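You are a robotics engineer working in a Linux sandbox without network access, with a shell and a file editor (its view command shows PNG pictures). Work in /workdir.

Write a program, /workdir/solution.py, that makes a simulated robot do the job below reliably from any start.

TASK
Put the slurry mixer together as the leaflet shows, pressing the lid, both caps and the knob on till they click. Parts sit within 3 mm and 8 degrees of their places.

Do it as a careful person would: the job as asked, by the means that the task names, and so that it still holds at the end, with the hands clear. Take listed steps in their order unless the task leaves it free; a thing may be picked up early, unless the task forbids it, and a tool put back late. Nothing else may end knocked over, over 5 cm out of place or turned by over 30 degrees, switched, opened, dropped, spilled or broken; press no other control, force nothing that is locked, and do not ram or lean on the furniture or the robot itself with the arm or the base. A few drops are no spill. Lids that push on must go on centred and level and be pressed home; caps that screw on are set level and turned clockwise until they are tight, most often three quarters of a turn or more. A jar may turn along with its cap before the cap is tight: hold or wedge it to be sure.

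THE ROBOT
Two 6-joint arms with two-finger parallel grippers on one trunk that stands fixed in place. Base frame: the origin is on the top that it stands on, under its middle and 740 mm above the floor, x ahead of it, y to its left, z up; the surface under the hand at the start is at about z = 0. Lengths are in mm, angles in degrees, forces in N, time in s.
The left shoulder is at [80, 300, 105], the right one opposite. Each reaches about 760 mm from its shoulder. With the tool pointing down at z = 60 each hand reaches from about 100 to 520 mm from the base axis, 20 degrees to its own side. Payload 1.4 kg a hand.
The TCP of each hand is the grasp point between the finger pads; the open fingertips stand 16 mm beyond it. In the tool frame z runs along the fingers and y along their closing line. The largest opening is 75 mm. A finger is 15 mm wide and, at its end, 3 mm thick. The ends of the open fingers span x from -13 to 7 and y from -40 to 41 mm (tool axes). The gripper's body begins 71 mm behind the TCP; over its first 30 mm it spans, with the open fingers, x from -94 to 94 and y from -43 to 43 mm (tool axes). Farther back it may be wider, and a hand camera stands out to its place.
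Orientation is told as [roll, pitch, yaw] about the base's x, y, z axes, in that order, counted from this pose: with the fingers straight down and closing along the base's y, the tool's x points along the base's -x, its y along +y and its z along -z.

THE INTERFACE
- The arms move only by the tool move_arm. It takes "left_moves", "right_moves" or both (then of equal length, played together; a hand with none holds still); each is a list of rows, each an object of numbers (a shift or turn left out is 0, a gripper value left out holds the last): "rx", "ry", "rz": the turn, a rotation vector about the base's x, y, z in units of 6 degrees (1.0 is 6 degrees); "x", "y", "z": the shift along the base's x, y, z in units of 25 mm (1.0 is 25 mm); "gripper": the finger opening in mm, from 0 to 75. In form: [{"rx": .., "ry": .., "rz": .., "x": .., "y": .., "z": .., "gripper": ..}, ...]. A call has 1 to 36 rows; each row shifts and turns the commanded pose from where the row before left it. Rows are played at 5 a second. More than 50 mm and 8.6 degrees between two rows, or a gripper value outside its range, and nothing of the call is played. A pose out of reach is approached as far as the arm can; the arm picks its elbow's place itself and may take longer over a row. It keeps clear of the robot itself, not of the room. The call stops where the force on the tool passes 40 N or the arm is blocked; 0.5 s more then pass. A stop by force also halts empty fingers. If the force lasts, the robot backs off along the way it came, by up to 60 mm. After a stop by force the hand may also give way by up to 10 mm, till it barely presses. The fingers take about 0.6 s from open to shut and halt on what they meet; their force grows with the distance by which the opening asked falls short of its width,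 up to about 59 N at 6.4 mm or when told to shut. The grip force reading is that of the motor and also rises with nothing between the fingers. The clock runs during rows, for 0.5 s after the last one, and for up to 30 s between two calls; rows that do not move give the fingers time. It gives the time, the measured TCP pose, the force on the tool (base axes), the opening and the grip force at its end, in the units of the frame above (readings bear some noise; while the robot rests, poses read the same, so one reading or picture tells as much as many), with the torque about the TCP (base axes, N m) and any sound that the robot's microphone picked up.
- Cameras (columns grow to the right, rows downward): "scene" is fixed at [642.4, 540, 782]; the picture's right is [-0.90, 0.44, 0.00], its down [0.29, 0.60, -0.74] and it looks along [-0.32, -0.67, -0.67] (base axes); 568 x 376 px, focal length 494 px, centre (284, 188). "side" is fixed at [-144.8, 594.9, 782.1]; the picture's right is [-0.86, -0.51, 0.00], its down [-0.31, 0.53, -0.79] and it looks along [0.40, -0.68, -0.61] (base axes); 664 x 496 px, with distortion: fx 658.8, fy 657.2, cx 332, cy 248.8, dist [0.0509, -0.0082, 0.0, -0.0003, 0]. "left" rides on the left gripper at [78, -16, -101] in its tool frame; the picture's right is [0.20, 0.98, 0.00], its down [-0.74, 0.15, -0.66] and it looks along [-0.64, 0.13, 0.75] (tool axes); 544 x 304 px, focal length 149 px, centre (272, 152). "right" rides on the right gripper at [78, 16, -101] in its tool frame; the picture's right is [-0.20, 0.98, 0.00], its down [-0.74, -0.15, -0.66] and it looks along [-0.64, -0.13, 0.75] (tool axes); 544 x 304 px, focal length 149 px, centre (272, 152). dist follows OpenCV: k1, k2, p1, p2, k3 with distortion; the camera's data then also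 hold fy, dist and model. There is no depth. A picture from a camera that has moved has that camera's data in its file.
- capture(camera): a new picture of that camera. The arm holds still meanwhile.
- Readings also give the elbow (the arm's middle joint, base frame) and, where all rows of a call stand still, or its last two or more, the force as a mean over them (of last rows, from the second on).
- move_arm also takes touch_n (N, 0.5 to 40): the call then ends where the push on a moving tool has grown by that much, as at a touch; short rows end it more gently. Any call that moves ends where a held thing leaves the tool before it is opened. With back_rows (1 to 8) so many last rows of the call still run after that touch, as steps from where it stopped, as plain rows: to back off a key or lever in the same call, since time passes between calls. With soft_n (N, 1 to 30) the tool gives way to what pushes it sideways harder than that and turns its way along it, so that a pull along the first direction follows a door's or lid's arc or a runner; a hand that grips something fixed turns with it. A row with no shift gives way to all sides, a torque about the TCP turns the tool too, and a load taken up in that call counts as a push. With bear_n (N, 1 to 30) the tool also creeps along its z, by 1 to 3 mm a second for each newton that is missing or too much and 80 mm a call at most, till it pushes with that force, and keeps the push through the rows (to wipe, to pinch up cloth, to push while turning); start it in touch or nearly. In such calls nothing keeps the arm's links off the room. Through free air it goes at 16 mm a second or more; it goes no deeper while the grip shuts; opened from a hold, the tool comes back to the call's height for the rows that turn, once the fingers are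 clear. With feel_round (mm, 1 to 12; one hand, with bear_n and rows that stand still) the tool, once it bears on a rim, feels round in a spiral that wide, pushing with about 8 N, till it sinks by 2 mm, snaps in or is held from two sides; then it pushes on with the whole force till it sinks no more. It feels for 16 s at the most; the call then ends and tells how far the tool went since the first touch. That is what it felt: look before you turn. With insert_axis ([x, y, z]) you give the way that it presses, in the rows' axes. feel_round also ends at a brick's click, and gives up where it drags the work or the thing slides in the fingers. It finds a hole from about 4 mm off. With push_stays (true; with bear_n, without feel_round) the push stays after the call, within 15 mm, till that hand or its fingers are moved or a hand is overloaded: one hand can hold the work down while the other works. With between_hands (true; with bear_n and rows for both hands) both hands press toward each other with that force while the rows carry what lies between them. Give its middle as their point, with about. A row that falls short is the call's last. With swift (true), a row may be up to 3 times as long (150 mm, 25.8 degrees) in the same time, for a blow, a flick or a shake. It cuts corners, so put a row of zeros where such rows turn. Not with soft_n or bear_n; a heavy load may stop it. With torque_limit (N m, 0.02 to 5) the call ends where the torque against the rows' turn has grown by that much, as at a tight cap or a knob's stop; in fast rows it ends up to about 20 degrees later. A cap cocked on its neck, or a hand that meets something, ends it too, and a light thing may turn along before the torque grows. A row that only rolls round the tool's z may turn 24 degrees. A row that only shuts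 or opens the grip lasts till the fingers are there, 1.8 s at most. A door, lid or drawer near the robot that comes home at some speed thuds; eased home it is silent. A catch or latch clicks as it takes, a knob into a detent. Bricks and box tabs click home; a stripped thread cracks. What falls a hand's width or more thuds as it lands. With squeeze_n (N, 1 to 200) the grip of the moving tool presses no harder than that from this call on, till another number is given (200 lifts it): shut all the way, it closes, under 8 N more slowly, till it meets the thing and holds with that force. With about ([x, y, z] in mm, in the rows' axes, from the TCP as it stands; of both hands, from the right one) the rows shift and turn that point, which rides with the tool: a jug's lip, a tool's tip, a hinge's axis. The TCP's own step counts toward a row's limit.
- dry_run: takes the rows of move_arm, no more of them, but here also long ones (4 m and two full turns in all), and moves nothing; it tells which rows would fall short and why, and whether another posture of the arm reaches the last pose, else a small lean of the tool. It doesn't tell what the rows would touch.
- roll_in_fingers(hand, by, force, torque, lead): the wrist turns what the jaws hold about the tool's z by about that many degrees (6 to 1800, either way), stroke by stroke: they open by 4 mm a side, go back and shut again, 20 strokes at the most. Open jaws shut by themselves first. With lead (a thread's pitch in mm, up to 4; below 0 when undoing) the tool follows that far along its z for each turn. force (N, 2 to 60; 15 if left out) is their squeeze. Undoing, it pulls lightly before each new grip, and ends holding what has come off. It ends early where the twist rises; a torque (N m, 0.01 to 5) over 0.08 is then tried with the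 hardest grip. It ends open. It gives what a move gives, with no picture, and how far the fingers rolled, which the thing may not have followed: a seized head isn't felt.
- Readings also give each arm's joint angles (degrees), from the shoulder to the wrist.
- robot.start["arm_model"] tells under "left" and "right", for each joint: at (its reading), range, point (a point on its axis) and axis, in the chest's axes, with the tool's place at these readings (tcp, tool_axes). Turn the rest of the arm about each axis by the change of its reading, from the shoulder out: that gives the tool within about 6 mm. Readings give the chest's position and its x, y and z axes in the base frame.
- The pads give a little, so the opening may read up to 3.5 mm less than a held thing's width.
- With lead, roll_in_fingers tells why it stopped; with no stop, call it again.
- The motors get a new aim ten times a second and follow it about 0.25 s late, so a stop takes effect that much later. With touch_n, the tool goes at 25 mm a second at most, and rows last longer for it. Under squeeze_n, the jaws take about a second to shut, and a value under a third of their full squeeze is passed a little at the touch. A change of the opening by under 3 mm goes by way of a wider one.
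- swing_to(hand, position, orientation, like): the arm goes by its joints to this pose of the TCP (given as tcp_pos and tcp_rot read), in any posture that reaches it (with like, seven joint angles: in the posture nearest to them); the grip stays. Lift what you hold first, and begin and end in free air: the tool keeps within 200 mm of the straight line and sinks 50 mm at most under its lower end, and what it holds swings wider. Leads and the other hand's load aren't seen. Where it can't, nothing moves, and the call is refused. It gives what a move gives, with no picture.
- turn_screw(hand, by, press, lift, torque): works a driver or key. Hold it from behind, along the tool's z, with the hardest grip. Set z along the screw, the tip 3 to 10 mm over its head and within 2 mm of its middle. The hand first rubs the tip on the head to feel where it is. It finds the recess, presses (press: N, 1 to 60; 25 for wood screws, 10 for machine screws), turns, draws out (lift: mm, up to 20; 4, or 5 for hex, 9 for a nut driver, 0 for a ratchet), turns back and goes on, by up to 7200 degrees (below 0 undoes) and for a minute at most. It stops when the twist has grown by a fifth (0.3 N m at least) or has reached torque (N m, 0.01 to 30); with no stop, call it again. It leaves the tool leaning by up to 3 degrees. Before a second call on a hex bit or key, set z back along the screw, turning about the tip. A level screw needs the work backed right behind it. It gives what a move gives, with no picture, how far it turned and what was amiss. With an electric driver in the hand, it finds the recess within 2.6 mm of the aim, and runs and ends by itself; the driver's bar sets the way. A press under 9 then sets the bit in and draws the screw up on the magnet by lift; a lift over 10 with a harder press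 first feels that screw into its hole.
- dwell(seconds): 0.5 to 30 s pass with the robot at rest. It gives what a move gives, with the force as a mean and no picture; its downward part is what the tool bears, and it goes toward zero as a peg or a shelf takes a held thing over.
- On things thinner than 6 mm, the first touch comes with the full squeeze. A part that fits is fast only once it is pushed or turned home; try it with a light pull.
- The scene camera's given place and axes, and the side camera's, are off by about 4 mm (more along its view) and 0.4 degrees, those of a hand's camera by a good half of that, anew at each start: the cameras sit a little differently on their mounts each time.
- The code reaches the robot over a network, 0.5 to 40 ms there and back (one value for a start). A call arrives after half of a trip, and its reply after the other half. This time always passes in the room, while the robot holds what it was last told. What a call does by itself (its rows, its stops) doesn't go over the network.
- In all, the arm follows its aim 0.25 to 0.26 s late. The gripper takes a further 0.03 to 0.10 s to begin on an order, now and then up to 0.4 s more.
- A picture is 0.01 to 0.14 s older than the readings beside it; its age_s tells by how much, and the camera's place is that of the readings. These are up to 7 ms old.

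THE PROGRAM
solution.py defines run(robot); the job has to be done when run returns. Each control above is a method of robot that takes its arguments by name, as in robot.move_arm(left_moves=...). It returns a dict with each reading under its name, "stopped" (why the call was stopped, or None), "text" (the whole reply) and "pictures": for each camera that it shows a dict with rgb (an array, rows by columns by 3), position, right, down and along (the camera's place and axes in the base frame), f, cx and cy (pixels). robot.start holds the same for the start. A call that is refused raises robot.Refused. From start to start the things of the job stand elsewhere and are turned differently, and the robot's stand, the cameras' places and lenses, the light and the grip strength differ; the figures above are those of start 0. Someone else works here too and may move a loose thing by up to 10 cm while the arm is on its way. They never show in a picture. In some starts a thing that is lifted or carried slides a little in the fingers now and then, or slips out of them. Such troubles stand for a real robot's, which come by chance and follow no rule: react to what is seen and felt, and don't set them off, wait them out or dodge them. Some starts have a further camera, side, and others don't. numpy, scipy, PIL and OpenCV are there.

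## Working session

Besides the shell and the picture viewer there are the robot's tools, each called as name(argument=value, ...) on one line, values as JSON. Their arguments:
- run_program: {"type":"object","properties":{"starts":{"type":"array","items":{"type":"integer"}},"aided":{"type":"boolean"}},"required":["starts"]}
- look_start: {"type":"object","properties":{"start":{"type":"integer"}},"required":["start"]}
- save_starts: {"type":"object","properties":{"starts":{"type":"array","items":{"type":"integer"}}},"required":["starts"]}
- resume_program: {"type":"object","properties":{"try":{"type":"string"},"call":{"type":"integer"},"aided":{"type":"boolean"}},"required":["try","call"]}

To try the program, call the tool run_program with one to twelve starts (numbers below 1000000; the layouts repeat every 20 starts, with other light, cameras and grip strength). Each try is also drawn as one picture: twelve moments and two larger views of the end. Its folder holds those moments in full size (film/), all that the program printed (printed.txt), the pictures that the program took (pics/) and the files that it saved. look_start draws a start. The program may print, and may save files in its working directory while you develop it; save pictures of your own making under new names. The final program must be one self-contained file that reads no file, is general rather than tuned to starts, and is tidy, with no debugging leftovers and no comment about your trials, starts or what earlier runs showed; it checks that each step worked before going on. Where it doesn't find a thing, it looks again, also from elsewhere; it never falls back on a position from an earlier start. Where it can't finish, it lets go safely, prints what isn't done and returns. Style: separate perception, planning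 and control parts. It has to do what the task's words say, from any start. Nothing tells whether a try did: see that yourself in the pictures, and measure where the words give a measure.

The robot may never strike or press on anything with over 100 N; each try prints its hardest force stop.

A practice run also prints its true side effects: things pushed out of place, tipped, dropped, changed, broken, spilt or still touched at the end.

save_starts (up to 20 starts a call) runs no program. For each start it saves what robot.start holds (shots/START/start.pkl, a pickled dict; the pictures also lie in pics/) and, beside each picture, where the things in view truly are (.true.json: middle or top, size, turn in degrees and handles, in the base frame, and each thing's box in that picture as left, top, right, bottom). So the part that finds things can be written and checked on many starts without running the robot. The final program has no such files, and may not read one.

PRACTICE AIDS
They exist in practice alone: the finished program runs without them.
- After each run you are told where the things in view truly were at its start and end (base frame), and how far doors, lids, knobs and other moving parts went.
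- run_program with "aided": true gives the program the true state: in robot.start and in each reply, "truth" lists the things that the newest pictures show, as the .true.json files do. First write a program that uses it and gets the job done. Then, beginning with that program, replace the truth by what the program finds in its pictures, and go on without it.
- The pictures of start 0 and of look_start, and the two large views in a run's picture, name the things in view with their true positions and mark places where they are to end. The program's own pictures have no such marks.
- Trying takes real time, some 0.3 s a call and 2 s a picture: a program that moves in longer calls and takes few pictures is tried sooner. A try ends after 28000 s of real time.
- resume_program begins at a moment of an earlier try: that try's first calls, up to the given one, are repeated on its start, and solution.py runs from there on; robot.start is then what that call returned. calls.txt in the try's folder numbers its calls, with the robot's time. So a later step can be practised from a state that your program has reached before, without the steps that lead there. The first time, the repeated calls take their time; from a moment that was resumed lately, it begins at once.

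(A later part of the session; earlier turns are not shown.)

View /workdir/v/a.png

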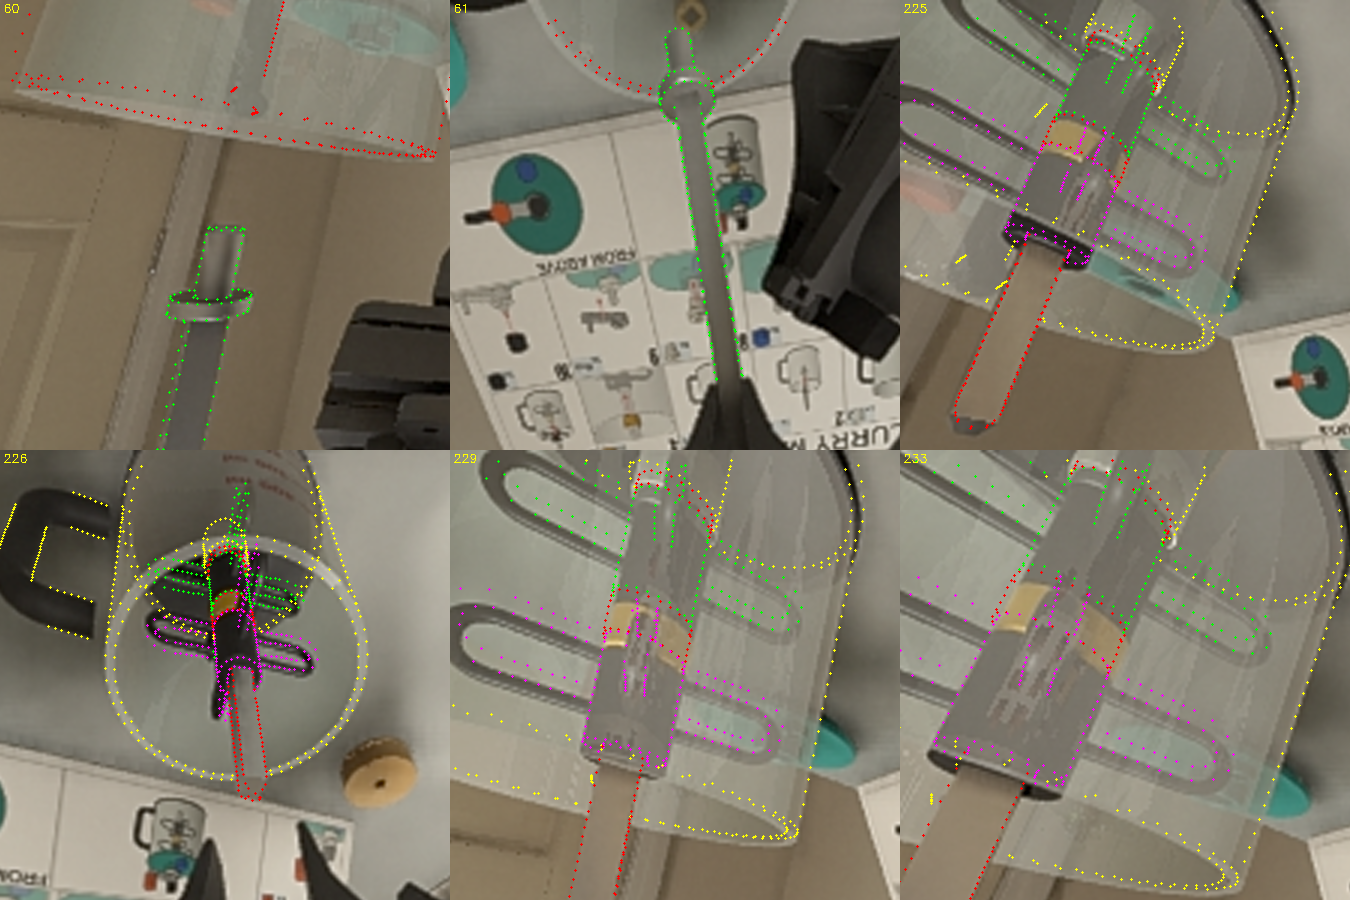

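```bash
cd /workdir && wc -l m/*.py && cat m/a_geom.py m/b_shapes.py
```

```text
  123 m/a_geom.py
  216 m/b_shapes.py
  188 m/c_build.py
  286 m/d_view.py
  110 m/e_find.py
  156 m/f_scene.py
  251 m/g_plan.py
  133 m/h_control.py
  345 m/i_job.py
   64 m/z_dev.py
 1872 total
"""Puts the slurry mixer together.

The right hand fetches and fits the parts while the left hand's camera watches from the side.
The arms' readings are off by millimetres, so the program first measures those errors on the
parts themselves, and it lines up and checks every step by sight.
"""

import itertools
import re
from collections import namedtuple
from dataclasses import make_dataclass

import cv2
import numpy as np
from scipy.spatial import ConvexHull
from scipy.spatial.distance import cdist
from scipy.spatial.transform import Rotation


class Setback(Exception):
    """A step did not work out, and has to be looked at and tried again."""


class Lost(Setback):
    """A thing is not where it was thought to be."""


# ======================================================================
# Geometry. Poses are 4 x 4 matrices, lengths are mm, angles degrees.
# ======================================================================

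UP = np.array([0.0, 0.0, 1.0])
FINGERS_DOWN = np.diag([-1.0, 1.0, -1.0])
norm = np.linalg.norm


def unit(v):
    return v / (norm(v, axis=-1, keepdims=True) + 1e-12)


def wrap(angle, period=360.0):
    return (angle + period / 2) % period - period / 2


def bearing(v):
    return np.degrees(np.arctan2(v[..., 1], v[..., 0]))


def heading(angle):
    angle = np.radians(angle)
    return np.stack([np.cos(angle), np.sin(angle), 0 * angle], -1)


def rot(vector):
    """Rotation matrices of rotation vectors."""
    vector = np.radians(np.asarray(vector, float))
    if vector.ndim == 1:
        return cv2.Rodrigues(vector)[0]
    return Rotation.from_rotvec(vector.reshape(-1, 3)).as_matrix().reshape(vector.shape + (3,))


def pose(position=(0, 0, 0), rotation=np.eye(3)):
    result = np.zeros(np.broadcast_shapes(np.shape(position)[:-1], rotation.shape[:-2]) + (4, 4))
    result[..., :3, :3], result[..., :3, 3], result[..., 3, 3] = rotation, position, 1
    return result


def upright(position, yaw=0.0):
    return pose(position, rot(np.multiply.outer(yaw, UP)))


def turned(yaw):
    return upright((0, 0, 0), yaw)


def hand_pose(position, yaw, tilt):
    """Fingers closing on a level line, and pointing ahead by tilt from straight down."""
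    return upright(position, yaw) @ pose(rotation=rot(np.multiply.outer(tilt, [0, -1, 0])) @ FINGERS_DOWN)


def inverse(frame):
    return np.linalg.inv(frame)


def apply(frame, points):
    points = np.asarray(points, float)
    shift = frame[..., :3, 3] if points.ndim == 1 else frame[..., None, :3, 3]
    return points @ np.swapaxes(frame[..., :3, :3], -1, -2) + shift


def twist(six):
    """Pose made of a shift and a rotation vector."""
    six = np.asarray(six, float)
    return pose(six[..., :3], rot(six[..., 3:]))


def difference(start, end):
    """The shift and the rotation vector, in base axes, that lead from one pose to another."""
    turn = Rotation.from_matrix(end[..., :3, :3] @ np.swapaxes(start[..., :3, :3], -1, -2))
    return np.concatenate([end[..., :3, 3] - start[..., :3, 3], np.degrees(turn.as_rotvec())], -1)


def between(start, end, shares):
    steps = np.multiply.outer(shares, difference(start, end))
    return pose(start[:3, 3] + steps[..., :3], rot(steps[..., 3:]) @ start[:3, :3])


def shifted(frame, by):
    return pose(frame[..., :3, 3] + by, frame[..., :3, :3])


def raised(frame, by):
    return shifted(frame, np.multiply.outer(by, UP))


def yaw_of(frame):
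    return bearing(frame[..., :3, 0])


def lean_of(frame):
    return np.degrees(np.arccos(np.clip(frame[..., 2, 2], -1, 1)))


# ======================================================================
# Models: the parts
# ======================================================================

class Shape:
    """A rigid thing's edges, the convex solids that hide what lies behind it, and its bulk.

    An edge sample is a point, a direction and a radius. With a radius it stands for
    the outline of a round bar about that point, which depends on the point of view.
    """

    def __init__(self):
        self.samples = np.zeros((0, 7))
        self.solids = []
        self.tubes = []

    def _add(self, points, directions, radius=0.0):
        directions = np.broadcast_to(unit(np.asarray(directions, float)), points.shape)
        rows = np.c_[points, directions, np.full(len(points), radius)]
        self.samples = np.r_[self.samples, rows]
        return self

    def circle(self, radius, z, at=(0, 0), arc=(0, 360)):
        count = int(np.radians(arc[1] - arc[0]) * min(radius / 2.4, 10)) + 1
        angles = arc[0] + (np.arange(count) + 0.5) / count * (arc[1] - arc[0])
        return self._add(radius * heading(angles) + (*at, z), heading(angles + 90))

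    def line(self, start, end, radius=0.0):
        start, end = np.array(start, float), np.array(end, float)
        count = int(np.clip(norm(end - start) / 2.2, 1, 24))
        points = start + np.outer((np.arange(count) + 0.8) / (count + 0.6), end - start)
        for r in (radius, -radius) if radius else (0.0,):
            self._add(points, end - start, r)
        return self

    def square(self, side, z):
        corners = side / np.sqrt(2) * heading(np.arange(45, 360, 90)) + z * UP
        for k in range(4):
            self.line(corners[k - 1], corners[k])
        return self

    def solid(self, corners):
        corners = np.array(corners, float)
        planes = np.unique(ConvexHull(corners).equations.round(4), axis=0)
        middle = corners.mean(0)
        self.solids.append((planes, middle, norm(corners - middle, axis=1).max(), corners))
        return self

    def prism(self, outline, low, high):
        return self.solid(np.r_[outline + low * UP, outline + high * UP])

    def bulk(self, radius, low, high, at=(0, 0), bore=-1e3):
        self.tubes.append((*at, bore, radius, low, high))
        return self

    def drum(self, radius, low, high, at=(0, 0)):
        self.circle(radius, low, at).circle(radius, high, at).line((*at, low), (*at, high), radius)
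        self.prism(radius * heading(np.arange(0, 360, 15)) + (*at, 0), low, high)
        return self.bulk(radius, low, high, at)

    def corners(self):
        return np.concatenate([solid[3] for solid in self.solids])

    def edges_from(self, eye):
        """Points and directions of all edges for an eye at this place in the shape's frame."""
        points, along, radius = self.samples[:, :3], self.samples[:, 3:6], self.samples[:, 6:]
        across = eye - points
        across = across - along * np.sum(across * along, 1, keepdims=True)
        sine = np.minimum(abs(radius) / (norm(across, axis=1, keepdims=True) + 1e-9), 1.0)
        across = unit(across)
        offset = abs(radius) * sine * across + radius * np.sqrt(1 - sine ** 2) * np.cross(along, across)
        return points + offset, along, sine[:, 0] < 0.95

    def hides(self, points, eye, margin):
        """Which points lie behind a solid, grown by margin. All in the shape's frame."""
        hidden = np.zeros(len(points), bool)
        rays = unit(points - eye)
        for planes, middle, reach, _ in self.solids:
            miss = norm(middle - eye) ** 2 - (rays @ (middle - eye)) ** 2
            near = np.flatnonzero(~hidden & (miss < (reach + 3) ** 2))
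            if not len(near):
                continue
            at_point = points[near] @ planes[:, :3].T + planes[:, 3] - margin
            slope = (planes[:, :3] @ eye + planes[:, 3] - margin) - at_point
            crossing = -at_point / np.where(abs(slope) < 1e-9, 1e-9, slope)
            enters = np.where(slope <= -1e-9, crossing, 0.0).max(1).clip(0)
            leaves = np.where(slope > -1e-9, crossing, 1.0).min(1).clip(max=1)
            hidden[near] = enters < leaves
        return hidden

    def distance(self, points):
        """How far points in the shape's frame are from its bulk; below zero inside."""
        nearest = np.inf
        for x, y, bore, radius, low, high in self.tubes:
            out = np.hypot(points[..., 0] - x, points[..., 1] - y)
            out = np.maximum(out - radius, bore - out)
            over = np.maximum(points[..., 2] - high, low - points[..., 2])
            gap = np.hypot(out.clip(0), over.clip(0)) + np.maximum(out, over).clip(max=0)
            nearest = np.minimum(nearest, gap)
        return nearest


SQUARE_HOLE = 9.0
SHAFT_FOOT, SHAFT_TOP = -18.0, 135.0       # from the underside of its collar
SPOUT, CRANK_PIN = (0.0, -34.0), (42.0, 0.0)


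def jug_shape():
    jug = Shape().circle(47.8, 0.8).circle(44.5, 3.0).circle(47.4, 110.0).circle(44.5, 110.0)
    jug.line((0, 0, 8), (0, 0, 108), 47.4).prism(47 * heading(np.arange(0, 360, 15)), 0.8, 3.0)
    jug.drum(10.1, 3.0, 23.7).circle(4.5, 23.7).bulk(48, 0, 110, bore=44.5)
    jug.line((79.4, 0, 42), (79.4, 0, 84), 5.6)
    for z in (26.4, 96.6):
        jug.line((52, 0, z), (68, 0, z), 5.6).solid(list(itertools.product((48, 78), (-4, 4), (z - 4, z + 4))))
    for x in (55, 67, 79):
        jug.bulk(8, 20, 103, (x, 0))
    return jug.prism(6 * heading(np.arange(0, 360, 45)) + (79.4, 0, 0), 30, 93)


def shaft_shape():
    shaft = Shape().drum(4.0, SHAFT_FOOT + 0.6, 0.3).drum(8.6, 0.3, 4.2)
    bar = 4 * np.sqrt(2) * heading(np.arange(45, 360, 90))
    tip = 0.45 * bar + SHAFT_TOP * UP
    for corner, end in zip(bar, tip):
        shoulder = corner + (SHAFT_TOP - 4) * UP
        shaft.line(corner + 5 * UP, corner + 90 * UP).line(corner + 90 * UP, shoulder).line(shoulder, end)
    shaft.solid(np.r_[bar + 4 * UP, bar + (SHAFT_TOP - 4) * UP, tip])
    return shaft.square(3.6, SHAFT_TOP).bulk(5.5, 0, SHAFT_TOP)


def beater_shape():
    beater = Shape().drum(8.5, 0.8, 29.8).square(SQUARE_HOLE, 29.8)
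    bend = [(26.3 + 7.75 * x, 9.5 + 7.75 * z) for x, z, _ in heading(np.arange(-90, 91, 30))]
    loop = [(10, 2.0), *bend, (10, 17.0)]
    for arm in heading(np.arange(0, 360, 90)):
        for (r0, z0), (r1, z1) in zip(loop, loop[1:]):
            beater.line(r0 * arm + z0 * UP, r1 * arm + z1 * UP, 1.8)
        for r in (14, 23, 33):
            beater.bulk(2 + r / 16, 0, 18.5, r * arm[:2])
    return beater


def crank_shape():
    crank = Shape().drum(10.7, 0.8, 12.0).square(SQUARE_HOLE, 12.0).drum(2.8, 7.5, 24.0, CRANK_PIN)
    for z in (0.8, 7.5):
        crank.line((10, 7, z), (43.3, 7, z)).line((10, -7, z), (43.3, -7, z))
        crank.circle(7, z, (43.3, 0), (-90, 90))
    for x in (16, 25, 34, 43):
        crank.bulk(7.5, 0, 7.5, (x, 0))
    end = 7 * heading(np.arange(-90, 91, 30)) + (43.3, 0, 0)
    return crank.prism(np.r_[end, [(0, 7, 0), (0, -7, 0)]], 0.8, 7.5)


def lid_shape():
    lid = Shape().drum(48.6, 6.6, 12.2).drum(14.0, 12.2, 24.9).circle(9.3, 24.9)
    return lid.drum(6.4, 12.2, 18.7, SPOUT).circle(4.6, 18.7, SPOUT).bulk(44.5, 0, 7)


# Ranges of hue, saturation and brightness, with the table's colour taken as white.
Paint = namedtuple("Paint", "hue saturation brightness")
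ANY_HUE = (0, 360)
CLEAR = Paint(ANY_HUE, (0, 1), (0, 9))
BLACK = Paint(ANY_HUE, (0, 0.35), (0, 0.68))
WHITE = Paint(ANY_HUE, (0, 0.2), (0.75, 9))
METAL = Paint(ANY_HUE, (0, 0.3), (0.2, 9))
WOOD = Paint((22, 40), (0.25, 0.62), (0.55, 9))
TEAL = Paint((160, 195), (0.35, 1), (0.15, 9))
BLUE = Paint((208, 238), (0.35, 1), (0.2, 9))
ORANGE = Paint((8, 26), (0.48, 1), (0.4, 9))
YELLOW = Paint((35, 54), (0.42, 1), (0.35, 9))

# core: points that show the paint from any side. period: the turn after which it looks the same.
# waist: the lowest and highest place to hold it by, and its width there.
Kind = make_dataclass("Kind", "name shape paint core period height waist".split(), eq=False)


def ring(radius, z):
    return radius * heading(np.arange(0, 360, 45)) + z * UP


JUG = Kind("jug", jug_shape(), CLEAR, ring(7, 20), 360, 110, None)
STAND = Kind("shaft stand", Shape().drum(27.9, 0.8, 21.5), WOOD, ring(20, 15), 0, 22, None)
SHAFT = Kind("shaft", shaft_shape(), METAL, np.outer(range(10, 130, 15), UP), 90, 135, (92, 135, 8))
BEATER = Kind("beater", beater_shape(), BLACK, ring(4, 18), 90, 30, (17, 30, 17))
SPACER = Kind("spacer", Shape().drum(8.7, 0.8, 11.8).square(SQUARE_HOLE, 11.8),
              YELLOW, ring(6, 5), 90, 12, (0, 12, 17))
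LID = Kind("lid", lid_shape(), TEAL, ring(25, 10), 360, 26, (12, 26, 28))
SPOUT_CAP = Kind("spout cap", Shape().drum(10.35, 0.8, 14.2), BLUE, ring(5, 8), 0, 15, (0, 15, 21))
BUSH = Kind("bush", Shape().drum(8.85, 0.8, 14.0).drum(12.3, 14.0, 23.4).square(SQUARE_HOLE, 23.4),
            WHITE, ring(8.5, 20), 90, 24, (12.5, 24, 24))
CRANK = Kind("crank", crank_shape(), METAL, ring(3, 4) + (25, 0, 0), 360, 24, (0, 12, 21))
SHAFT_CAP = Kind("shaft cap", Shape().drum(10.15, 0.8, 14.1), BLACK, ring(5, 8), 0, 15, (0, 15, 21))
KNOB = Kind("knob", Shape().drum(10.6, 0.8, 26.4), ORANGE, ring(5, 14), 0, 28, (8, 28, 22))

# A gate is a place where a part has to be lined up: on which part's axis, and from
# which height to which the part's own origin then goes down there.
Gate = namedtuple("Gate", "host at touch through")
# seat: the part's place in its host's frame. play: how far it can be off that once it sits.
Step = namedtuple("Step", "kind host seat play gates clicks")
AXIS = (0.0, 0.0)
SNUG = [0.15, 0.15, 0.3, 0.3, 0.3, 1.5]
OVER_SHAFT = Gate(SHAFT, AXIS, SHAFT_TOP, SHAFT_TOP - 16)
STEPS = [
    Step(SHAFT, JUG, (0, 0, 24), [0.3, 0.3, 0.2, 1.5, 1.5, 6], [Gate(JUG, AXIS, 42, 24)], False),
    Step(BEATER, SHAFT, (0, 0, 4.3), SNUG, [OVER_SHAFT], False),
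    Step(SPACER, SHAFT, (0, 0, 34.7), SNUG, [OVER_SHAFT], False),
    Step(BEATER, SHAFT, (0, 0, 46.4), SNUG, [OVER_SHAFT], False),
    Step(LID, JUG, (0, 0, 102.5), SNUG, [OVER_SHAFT, Gate(JUG, AXIS, 110, 102.5)], True),
    Step(SPOUT_CAP, LID, (*SPOUT, 12.5), SNUG, [Gate(LID, SPOUT, 19, 12.5)], True),
    Step(BUSH, SHAFT, (0, 0, 90.5), SNUG, [OVER_SHAFT, Gate(LID, AXIS, 25, 12)], False),
    Step(CRANK, SHAFT, (0, 0, 114.5), [0.2, 0.2, 0.3, 0.5, 3, 2], [Gate(SHAFT, AXIS, SHAFT_TOP, 115)], False),
    Step(SHAFT_CAP, SHAFT, (0, 0, 126.5), SNUG, [Gate(SHAFT, AXIS, SHAFT_TOP, 127)], True),
    Step(KNOB, CRANK, (*CRANK_PIN, 7.5), SNUG, [Gate(CRANK, CRANK_PIN, 24, 8)], True),
]
```

```bash
cd /workdir && cat m/c_build.py m/d_view.py
```

```text
# ======================================================================
# Models: the robot
# ======================================================================

JOINTS = [0, 1, 3, 4, 5, 6]     # the readings list a seventh joint that these arms do not have
# Cuts through a finger in the tool's frame: z, least x, greatest x, thickness.
FINGER = np.array([(15, -4, 5, 2.5), (-8, -24, 7, 7), (-36, -46, 7, 18), (-50, -63, 7, 23),
                   (-63, -76, 7, 23)], float)
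PAD = np.array([-2.0, 0.0, 10.0])       # where the fingertips hold a part


def hand_shape(opening):
    """What a hand hides from a camera."""
    hand = Shape()
    for side, cuts in itertools.product((1, -1), (FINGER[:2], FINGER[1:])):
        hand.solid([(x, side * (opening / 2 + y), z)
                    for z, back, front, thick in cuts for x in (back, front) for y in (0, thick)])
    hand.solid(list(itertools.product((-94, 6), (-43, 43), (-92, -63))))
    return hand.prism(30 * heading(np.arange(0, 360, 30)) - (44, 0, 0), -140, -92)


def hand_balls(opening, lens):
    """Balls (x, y, z, radius) in the tool's frame that fill a hand and its camera."""
    balls = []
    for z in (14, 10, 5, -1, -8, -17, -27, -39, -53):
        back, front, thick = (np.interp(-z, -FINGER[:, 0], FINGER[:, k]) for k in (1, 2, 3))
        r = max(thick / 2, 2)
        for x, side in itertools.product(np.linspace(back + r, front - r, 5), (1, -1)):
            balls.append((x, side * (opening / 2 + r), z, r + 0.3))
    balls += [(x, y, -77, 17) for x in (-80, -56, -32, -8) for y in (-30, 0, 30)]
    balls += [(-44, 0, z, 32) for z in (-110, -140, -175)]
    camera = lens + (7, 0, -8)
    balls += [(*(camera + share * ((-44, 0, -128) - camera)), 8) for share in (0.2, 0.35, 0.5, 0.65)]
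    return np.array(balls + [(*camera, 18)], float)


class Kinematics:
    """An arm as its motors see it. Joint angles and poses may come in stacks."""

    SQUARE = np.array([0, 0, 90, 90, 90, 0.0])      # upper arm upright, forearm level, fingers down

    def __init__(self, start, side):
        model, chest = start["arm_model"][side], np.round(start["chest position"])
        self.limits = np.array(model["range"], float)[JOINTS]
        self.zero = np.array(model["at"])[JOINTS]
        self.points = np.array(model["point"])[JOINTS] + chest
        self.axes = unit(np.array(model["axis"])[JOINTS])
        square = self.links(self.SQUARE)
        self.zero = self.SQUARE
        self.tool = pose(apply(square[5], model["tcp"] + chest), FINGERS_DOWN)
        self.axes = np.array([link[:3, :3] @ axis for link, axis in zip(square, self.axes)]).round()
        self.points = np.array([apply(link, point) for link, point in zip(square, self.points)]).round()
        self.points[4:] = (*self.points[3, :2], self.points[4, 2])
        self.foot = self.points[0] * (1, 1, 0)

    def links(self, q):
        """How each of the six links has moved from the reference posture."""
        turns = rot((np.asarray(q, float) - self.zero)[..., None] * self.axes)
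        links = pose(self.points - np.einsum("...jab,jb->...ja", turns, self.points), turns)
        for j in range(1, 6):
            links[..., j, :, :] = links[..., j - 1, :, :] @ links[..., j, :, :]
        return links

    def forward(self, q):
        return self.links(q)[..., 5, :, :] @ self.tool

    def backward(self, tool):
        """Joint angles with the elbow up; not a number where the pose is out of reach."""
        shoulder, elbow, fore, wrist = self.points[1:5] - self.foot
        at = apply(tool, apply(inverse(self.tool), self.points[4])) - self.foot
        swing = bearing(at)
        m = rot(np.multiply.outer(-swing, UP)) @ tool[..., :3, :3] @ FINGERS_DOWN
        pitch = np.arctan2(m[..., 0, 2], m[..., 2, 2])
        lean, roll = -np.arcsin(m[..., 1, 2].clip(-1, 1)), np.arctan2(m[..., 1, 0], m[..., 1, 1])
        out = norm(at[..., :2], axis=-1) - shoulder[0] + norm(fore - wrist) * np.sin(pitch)
        up = at[..., 2] - shoulder[2] + norm(fore - wrist) * np.cos(pitch)
        a, b, c = norm(elbow - shoulder), norm(fore - elbow), np.hypot(out, up)
        with np.errstate(invalid="ignore"):
            lift = np.arctan2(out, up) - np.arccos((a * a + c * c - b * b) / (2 * a * c))
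            bend = np.arccos((c * c - a * a - b * b) / (2 * a * b)) - np.arccos((fore - elbow)[2] / b)
        turns = np.stack([np.radians(swing), lift, bend, pitch - lift - bend, lean, roll], -1)
        return self.zero + np.degrees(turns) * self.axes.sum(1)

    def room(self, q):
        """Degrees to the nearest joint limit."""
        room = np.minimum(q - self.limits[:, 0], self.limits[:, 1] - q).min(-1)
        return np.nan_to_num(room, nan=-99.0)

    def loads(self, q):
        """The links' weight on shoulder, elbow and wrist, in units of about that on a level forearm."""
        pitch = np.radians(np.cumsum((q - self.SQUARE)[..., 1:4], -1))
        hand = -0.4 * np.sin(pitch[..., 2])
        fore = hand + np.cos(pitch[..., 1] - 0.24)
        return np.stack([fore + 1.6 * np.sin(pitch[..., 0]), fore, hand], -1)

    def levers(self, q, point):
        """How a point that rides on the hand moves with each joint, in mm per radian."""
        links = self.links(q)
        return np.array([np.cross(link[:3, :3] @ axis, point - apply(link, at))
                         for link, axis, at in zip(links, self.axes, self.points)])


class Unknown:
    """Numbers to be estimated, each expected within its sigma of zero."""

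    def __init__(self, sigma):
        self.sigma = np.maximum(np.array(sigma, float), 1e-3)
        self.value = np.zeros(len(self.sigma))


class ArmModel:
    """Where an arm truly is, given its readings and what pictures have told of their errors."""

    def __init__(self, start, side):
        self.side = side
        self.kinematics = Kinematics(start, side)
        self.base_error = Unknown([7, 7, 7, 1.3, 1.3, 1.3])
        self.joint_error = Unknown([1.5] * 6)
        self.sag = Unknown([0.5] * 3)
        self.mount_error = Unknown([2, 2, 2, 0.3, 0.3, 0.3])
        self.errors = [self.base_error, self.joint_error, self.sag, self.mount_error]
        self.posture = None
        self.read(start)
        self.mount = inverse(self.kinematics.forward(self.q)) @ camera_pose(start["pictures"][side])

    @property
    def q(self):
        return self.posture.q

    @property
    def opening(self):
        return self.posture.opening

    def read(self, reply):
        turn = Rotation.from_euler("xyz", reply[self.side + "_tcp_rot"], degrees=True).as_matrix()
        q = self.kinematics.backward(pose(reply[self.side + "_tcp_pos"], turn @ FINGERS_DOWN))
        self.posture = Posture(self, q, reply[self.side + "_gripper_width"])

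    def read_picture(self, picture):
        q = self.kinematics.backward(camera_pose(picture) @ inverse(self.mount))
        self.posture = Posture(self, q, self.opening)

    def frame(self):
        return self.posture.frame()

    def unknowns(self):
        return self.posture.unknowns()

    def _base(self):
        foot = pose(self.kinematics.foot)
        return foot @ twist(self.base_error.value) @ inverse(foot)

    def _slip(self, q):
        """True minus read joint angles: a fixed part, and the give under the links' weight."""
        slip = np.zeros(np.shape(q)) + self.joint_error.value
        slip[..., 1:4] += self.kinematics.loads(q) * (1, 1, 3) * self.sag.value
        return slip

    def links(self, q):
        return self._base() @ self.kinematics.links(q + self._slip(q))

    def pose_at(self, q):
        return self.links(q)[..., 5, :, :] @ self.kinematics.tool

    def joints_for(self, tool):
        q = self.kinematics.backward(inverse(self._base()) @ tool)
        return q - self._slip(q - self._slip(q))


class Posture:
    """A hand at one moment. The joints have some play that the readings do not show."""

    def __init__(self, arm, q, opening):
        self.arm, self.q, self.opening = arm, q, opening
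        self.play = Unknown([0.15, 0.04, 0.05, 0.1, 0.15, 0.1])

    def frame(self):
        return self.arm.pose_at(self.q + self.play.value)

    def unknowns(self):
        return self.arm.errors + [self.play]


def camera_pose(picture):
    axes = np.array([picture[k] for k in ("right", "down", "along")], float).T
    return pose(picture["position"], Rotation.from_matrix(axes).as_matrix())


# ======================================================================
# Perception: pictures, and fitting shapes to their edges
# ======================================================================

WORK_AREA = np.array([(30.0, -520.0), (570.0, 230.0)])      # corners of the table part that is searched


class Thing:
    """A part and its pose: origin, then a small unknown shift, then the way it lies there."""

    def __init__(self, kind):
        self.kind, self.shape = kind, kind.shape
        self.put(np.eye(4), np.zeros(6))

    def put(self, origin, sigma, parent=None, lie=np.eye(4)):
        turn_shows = bool(self.kind.period) or abs(lie[2, 2]) < 0.99
        self.origin, self.parent, self.lie = origin, parent, lie
        self.shift = Unknown(np.multiply(sigma, [1, 1, 1, 1, 1, turn_shows]))
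        return self

    def loosen(self, sigma=None):
        """Take the present estimate as the expected pose, from which it may have moved by sigma."""
        sigma = self.shift.sigma if sigma is None else sigma
        return self.put(self.origin @ twist(self.shift.value), sigma, self.parent, self.lie)

    def local(self, shift=None):
        return self.origin @ twist(self.shift.value if shift is None else shift) @ self.lie

    def frame(self, shift=None):
        return self.parent.frame() @ self.local(shift) if self.parent else self.local(shift)

    def unknowns(self):
        return [self.shift] + (self.parent.unknowns() if self.parent else [])

    def rests_on(self, other):
        return other.shift in self.unknowns()

    def extent(self):
        return apply(self.frame(), self.shape.samples[:, :3])

    @property
    def position(self):
        return self.frame()[:3, 3]


def on_table(shift, turn):
    return [shift, shift, 0, 0, 0, turn]


def sample(image, uv):
    """Bilinear samples of an image at an array of pixel places; zero outside it."""
    if not uv.size:
        return np.zeros(uv.shape[:-1] + image.shape[2:], np.float32)
    flat = np.ascontiguousarray(uv, np.float32).reshape(-1, uv.shape[-2], 2)
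    return cv2.remap(image, flat, None, cv2.INTER_LINEAR).reshape(uv.shape[:-1] + image.shape[2:])


def slopes(rgb):
    smooth = cv2.GaussianBlur(rgb, (0, 0), 0.5)
    return cv2.Scharr(smooth, cv2.CV_32F, 1, 0) / 32, cv2.Scharr(smooth, cv2.CV_32F, 0, 1) / 32


def grain_of(slope_x, slope_y, faint):
    """Edge directions as double-angle vectors: of length one on clear edges, zero on plain ground."""
    mean = np.full((1, 3), 1 / 3)
    xx, yy, xy = (cv2.transform(p, mean) for p in (slope_x ** 2, slope_y ** 2, slope_x * slope_y))
    return np.dstack([xx - yy, 2 * xy]) / (xx + yy + faint ** 2)[..., None]


def doubled(normals):
    x, y = normals[..., 0], normals[..., 1]
    return np.stack([x * x - y * y, 2 * x * y], -1)


class View:
    """One picture of a hand's camera."""

    def __init__(self, arm, picture, other_arm):
        self.arm, self.posture = arm, arm.posture
        self.hands = [(hand_shape(a.opening), a.posture) for a in (arm, other_arm)]
        self.rgb = np.asarray(picture["rgb"]).astype(np.float32)
        self.size = np.array(self.rgb.shape[1::-1])
        self.focal = picture["f"]
        self.centre = np.array([picture["cx"], picture["cy"]]) - 0.5
        self.slope_x, self.slope_y = slopes(self.rgb)
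        self.grain = grain_of(self.slope_x, self.slope_y, 5.0)
        self.open = self._beside_hand()
        self.hsv = cv2.cvtColor(self.rgb / self._table_colour(), cv2.COLOR_RGB2HSV)

    def _beside_hand(self):
        mask = np.ones(self.rgb.shape[:2], np.float32)
        for *_, corners in self.hands[0][0].solids:
            uv = self.project(apply(self.posture.frame(), corners)).clip(-9999, 9999)
            cv2.fillConvexPoly(mask, cv2.convexHull(uv.astype(np.int32)), 0.0)
        return cv2.erode(mask, np.ones((7, 7)), borderValue=0)

    def _table_colour(self):
        spots = np.stack(np.meshgrid(*np.linspace(*WORK_AREA, 60)[8:-8].T, 0), -1).reshape(-1, 3)
        uv = self.project(spots)
        colours = sample(self.rgb, uv[sample(self.open, uv) > 0.99])
        if len(colours) < 50:
            colours = self.rgb[self.open > 0][::50]
        greyest = np.argsort(np.ptp(colours, axis=1) / (colours.max(1) + 1))[:len(colours) * 3 // 4]
        return np.median(colours[greyest], 0).clip(1)

    def frame(self):
        return self.posture.frame() @ self.arm.mount @ twist(self.arm.mount_error.value)

    def unknowns(self):
        return self.posture.unknowns()

    def pixels(self, points):
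        """Pixel places of points that are given in the camera's frame."""
        return points[..., :2] / np.maximum(points[..., 2:], 0.01) * self.focal + self.centre

    def project(self, points):
        return self.pixels(apply(inverse(self.frame()), points))

    def on_level(self, uv, z):
        """Where the rays of pixels meet a level plane, and how far off that is along the view."""
        camera = self.frame()
        rays = np.c_[(uv - self.centre) / self.focal, np.ones(len(uv))] @ camera[:3, :3].T
        depth = (z - camera[2, 3]) / np.minimum(rays[:, 2], -1e-6)
        return camera[:3, 3] + rays * depth[:, None], depth

    def painted(self, paint):
        low, high = zip(*paint)
        return cv2.inRange(self.hsv, np.array(low, float), np.array(high, float)).astype(np.float32) / 255

    def shows(self, points, things=()):
        """Which points are in the picture and not behind a hand or one of these things."""
        camera = self.frame()
        uv = self.pixels(apply(inverse(camera), points))
        shown = np.all((uv > 3) & (uv < self.size - 4), -1)
        for shape, link, margin in [(t.shape, t, -0.35) for t in things] + [(*h, 1.0) for h in self.hands]:
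            if shown.any():
                into = inverse(link.frame())
                shown[shown] = ~shape.hides(apply(into, points[shown]), apply(into, camera[:3, 3]), margin)
        return shown

    def outline(self, thing, others=()):
        """A thing's visible edge points, in its own frame, and their normals in the picture."""
        frame = thing.frame()
        seen = inverse(self.frame()) @ frame
        eye = inverse(seen)[:3, 3]
        points, along, keep = thing.shape.edges_from(eye)
        keep &= abs(np.sum(along * unit(points - eye), 1)) < 0.99
        near = [t for t in others if t is not thing and norm((t.position - frame[:3, 3])[:2]) < 130]
        keep[keep] = self.shows(apply(frame, points[keep]), [thing] + near)
        points, along = points[keep], along[keep]
        step = self.pixels(apply(seen, points + 0.1 * along)) - self.pixels(apply(seen, points))
        return points, unit(step[:, ::-1] * [1, -1])

    def nearest_edges(self, uv, normals, reach):
        """For each point, the likeliest edge along its normal, and how clear that edge is."""
        steps = np.arange(-reach - 0.5, reach + 0.51, 0.5)
        across = normals[:, None]
        at = uv[:, None] + steps[:, None] * across
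        slope = sample(self.slope_x, at) * across[..., :1] + sample(self.slope_y, at) * across[..., 1:]
        profile = cv2.GaussianBlur(np.sqrt(np.mean(slope ** 2, -1)), (3, 1), 0.8)
        before, middle, after = profile[:, :-2], profile[:, 1:-1], profile[:, 2:]
        peaks = (middle > before) & (middle >= after)
        merit = peaks * np.sqrt(middle) * np.exp(-0.5 * (steps[1:-1] / (0.7 * reach)) ** 2)
        best = (np.arange(len(uv)), merit.argmax(1))
        bend = np.minimum(before[best] + after[best] - 2 * middle[best], -1e-6)
        offset = steps[1:-1][best[1]] + 0.25 * np.clip((before[best] - after[best]) / bend, -1, 1)
        strength = middle[best] * peaks[best]
        return uv + offset[:, None] * normals, strength ** 2 / (strength ** 2 + 5.0 ** 2)

    def detail(self, points):
        """Pixels per millimetre at these points."""
        return self.focal / apply(inverse(self.frame()), points)[..., 2].clip(100)


# Points of a thing, and the pixels at which they were seen. Only the distance along the normal counts.
Sighting = namedtuple("Sighting", "view thing points pixels normals weights")


def sensitivity(link, free):
    """How a thing or a camera moves (shift and turn about the base's origin) per sigma of each unknown."""
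    back, own, columns = inverse(link.frame()), link.unknowns(), []
    for unknown in free:
        for k, sigma in enumerate(unknown.sigma):
            moved = np.eye(4)
            if unknown in own:
                unknown.value[k] += 1e-3 * sigma
                moved = link.frame() @ back
                unknown.value[k] -= 1e-3 * sigma
            columns.append([*moved[:3, 3], moved[2, 1], moved[0, 2], moved[1, 0]])
    return np.array(columns).T / 1e-3


def solve(sightings, free, tolerance):
    """Robust least squares: set the free unknowns so that the sightings agree."""
    links = {link for s in sightings for link in (s.view, s.thing)}
    moves = {link: sensitivity(link, free) for link in links}
    for _ in range(4):
        frames = {link: link.frame() for link in links}
        pull = -np.concatenate([u.value / u.sigma for u in free])
        stiffness = np.eye(len(pull))
        for s in sightings:
            points = apply(frames[s.thing], s.points)
            seen = apply(inverse(frames[s.view]), points)
            miss = np.sum((s.pixels - s.view.pixels(seen)) * s.normals, 1)
            rows = np.c_[s.normals, -np.sum(s.normals * seen[:, :2], 1) / seen[:, 2]]
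            rows = rows * s.view.focal / seen[:, 2:] @ frames[s.view][:3, :3].T
            rows = np.c_[rows, np.cross(points, rows)]
            weighted = rows.T * s.weights / (1 + (miss / tolerance) ** 2) ** 2
            relative = moves[s.thing] - moves[s.view]
            stiffness += relative.T @ (weighted @ rows) @ relative
            pull += relative.T @ (weighted @ miss)
        step = np.linalg.solve(stiffness, pull)
        for unknown, part in zip(free, np.split(step, np.cumsum([len(u.sigma) for u in free]))):
            unknown.value += part * unknown.sigma


def adjust(views, things, free, others=(), reaches=(2.5, 2.0, 1.5)):
    """Draw the outlines of things onto the edges in the pictures."""
    for reach in reaches:
        sightings = []
        for view, thing in itertools.product(views, things):
            points, normals = view.outline(thing, {*things, *others})
            if len(points) >= 5:
                placed = apply(thing.frame(), points)
                pixels, clear = view.nearest_edges(view.project(placed), normals, reach)
                weights = 4 * clear * view.detail(placed).clip(max=1) ** 2
                sightings.append(Sighting(view, thing, points, pixels, normals, weights))
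        solve(sightings, free, reach / 2.5)


def edge_match(views, thing, outlines, shifts):
    """How well a thing's outlines lie on edges, for a stack of shifts: from 0 (chance) to 1."""
    frames, total, count = thing.frame(shifts), 0.0, 3.0
    for view, (points, normals) in zip(views, outlines):
        if len(points):
            weights = view.detail(apply(frames[0], points)) ** 2
            grain = sample(view.grain, view.pixels(apply(inverse(view.frame()) @ frames, points)))
            total = total + grain.reshape(len(frames), -1) @ (doubled(normals) * weights[:, None]).ravel()
            count += weights.sum()
    return np.zeros(len(frames)) + total / count


def paint_match(views, thing, shifts, others=()):
    """The share of a thing's core that shows its paint, for a stack of shifts."""
    cores, total, count = apply(thing.frame(shifts), thing.kind.core), 0.03, 0.05
    for view in views:
        weights = view.shows(cores[0], [t for t in others if t is not thing]) * view.detail(cores[0]) ** 2
        if weights.any():
            total = total + sample(view.painted(thing.kind.paint), view.project(cores)) @ weights
            count += weights.sum()
    return np.zeros(len(cores)) + total / count


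def presence(views, thing, others):
    """How well a thing's outlines lie on edges where it is now thought to be."""
    return edge_match(views, thing, [view.outline(thing, others) for view in views], thing.shift.value[None])[0]


def likeness(views, thing, others=(), shifts=None):
    """How much the pictures look as if the thing were there."""
    stack = thing.shift.value[None] if shifts is None else shifts
    edges = edge_match(views, thing, [view.outline(thing, others) for view in views], stack)
    scores = edges * (0.25 + 0.75 * np.minimum(paint_match(views, thing, stack, others) / 0.7, 1))
    return scores[0] if shifts is None else scores


def search(views, thing, others=(), count=400):
    """Try poses all over the thing's uncertainty, closing in on the likeliest."""
    random = np.random.default_rng(0)
    shift = thing.shift
    best = np.array([shift.value, np.zeros(6)])
    for spread in (1.0, 0.5, 0.25, 0.1):
        tries = best[random.integers(len(best), size=count)]
        tries = np.r_[best, tries + random.normal(size=(count, 6)) * shift.sigma * spread]
        scores = likeness(views, thing, others, tries) - 0.004 * np.sum((tries / shift.sigma) ** 2, 1)
        best = tries[np.argsort(-scores)[:8]]
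        shift.value = best[0].copy()


def fit(views, thing, others=(), count=400):
    """Find a thing near where it is expected, and tell how well it then matches."""
    search(views, thing, others, count)
    adjust(views, [thing], [thing.shift], others, (2.0, 1.5))
    return likeness(views, thing, others)
```

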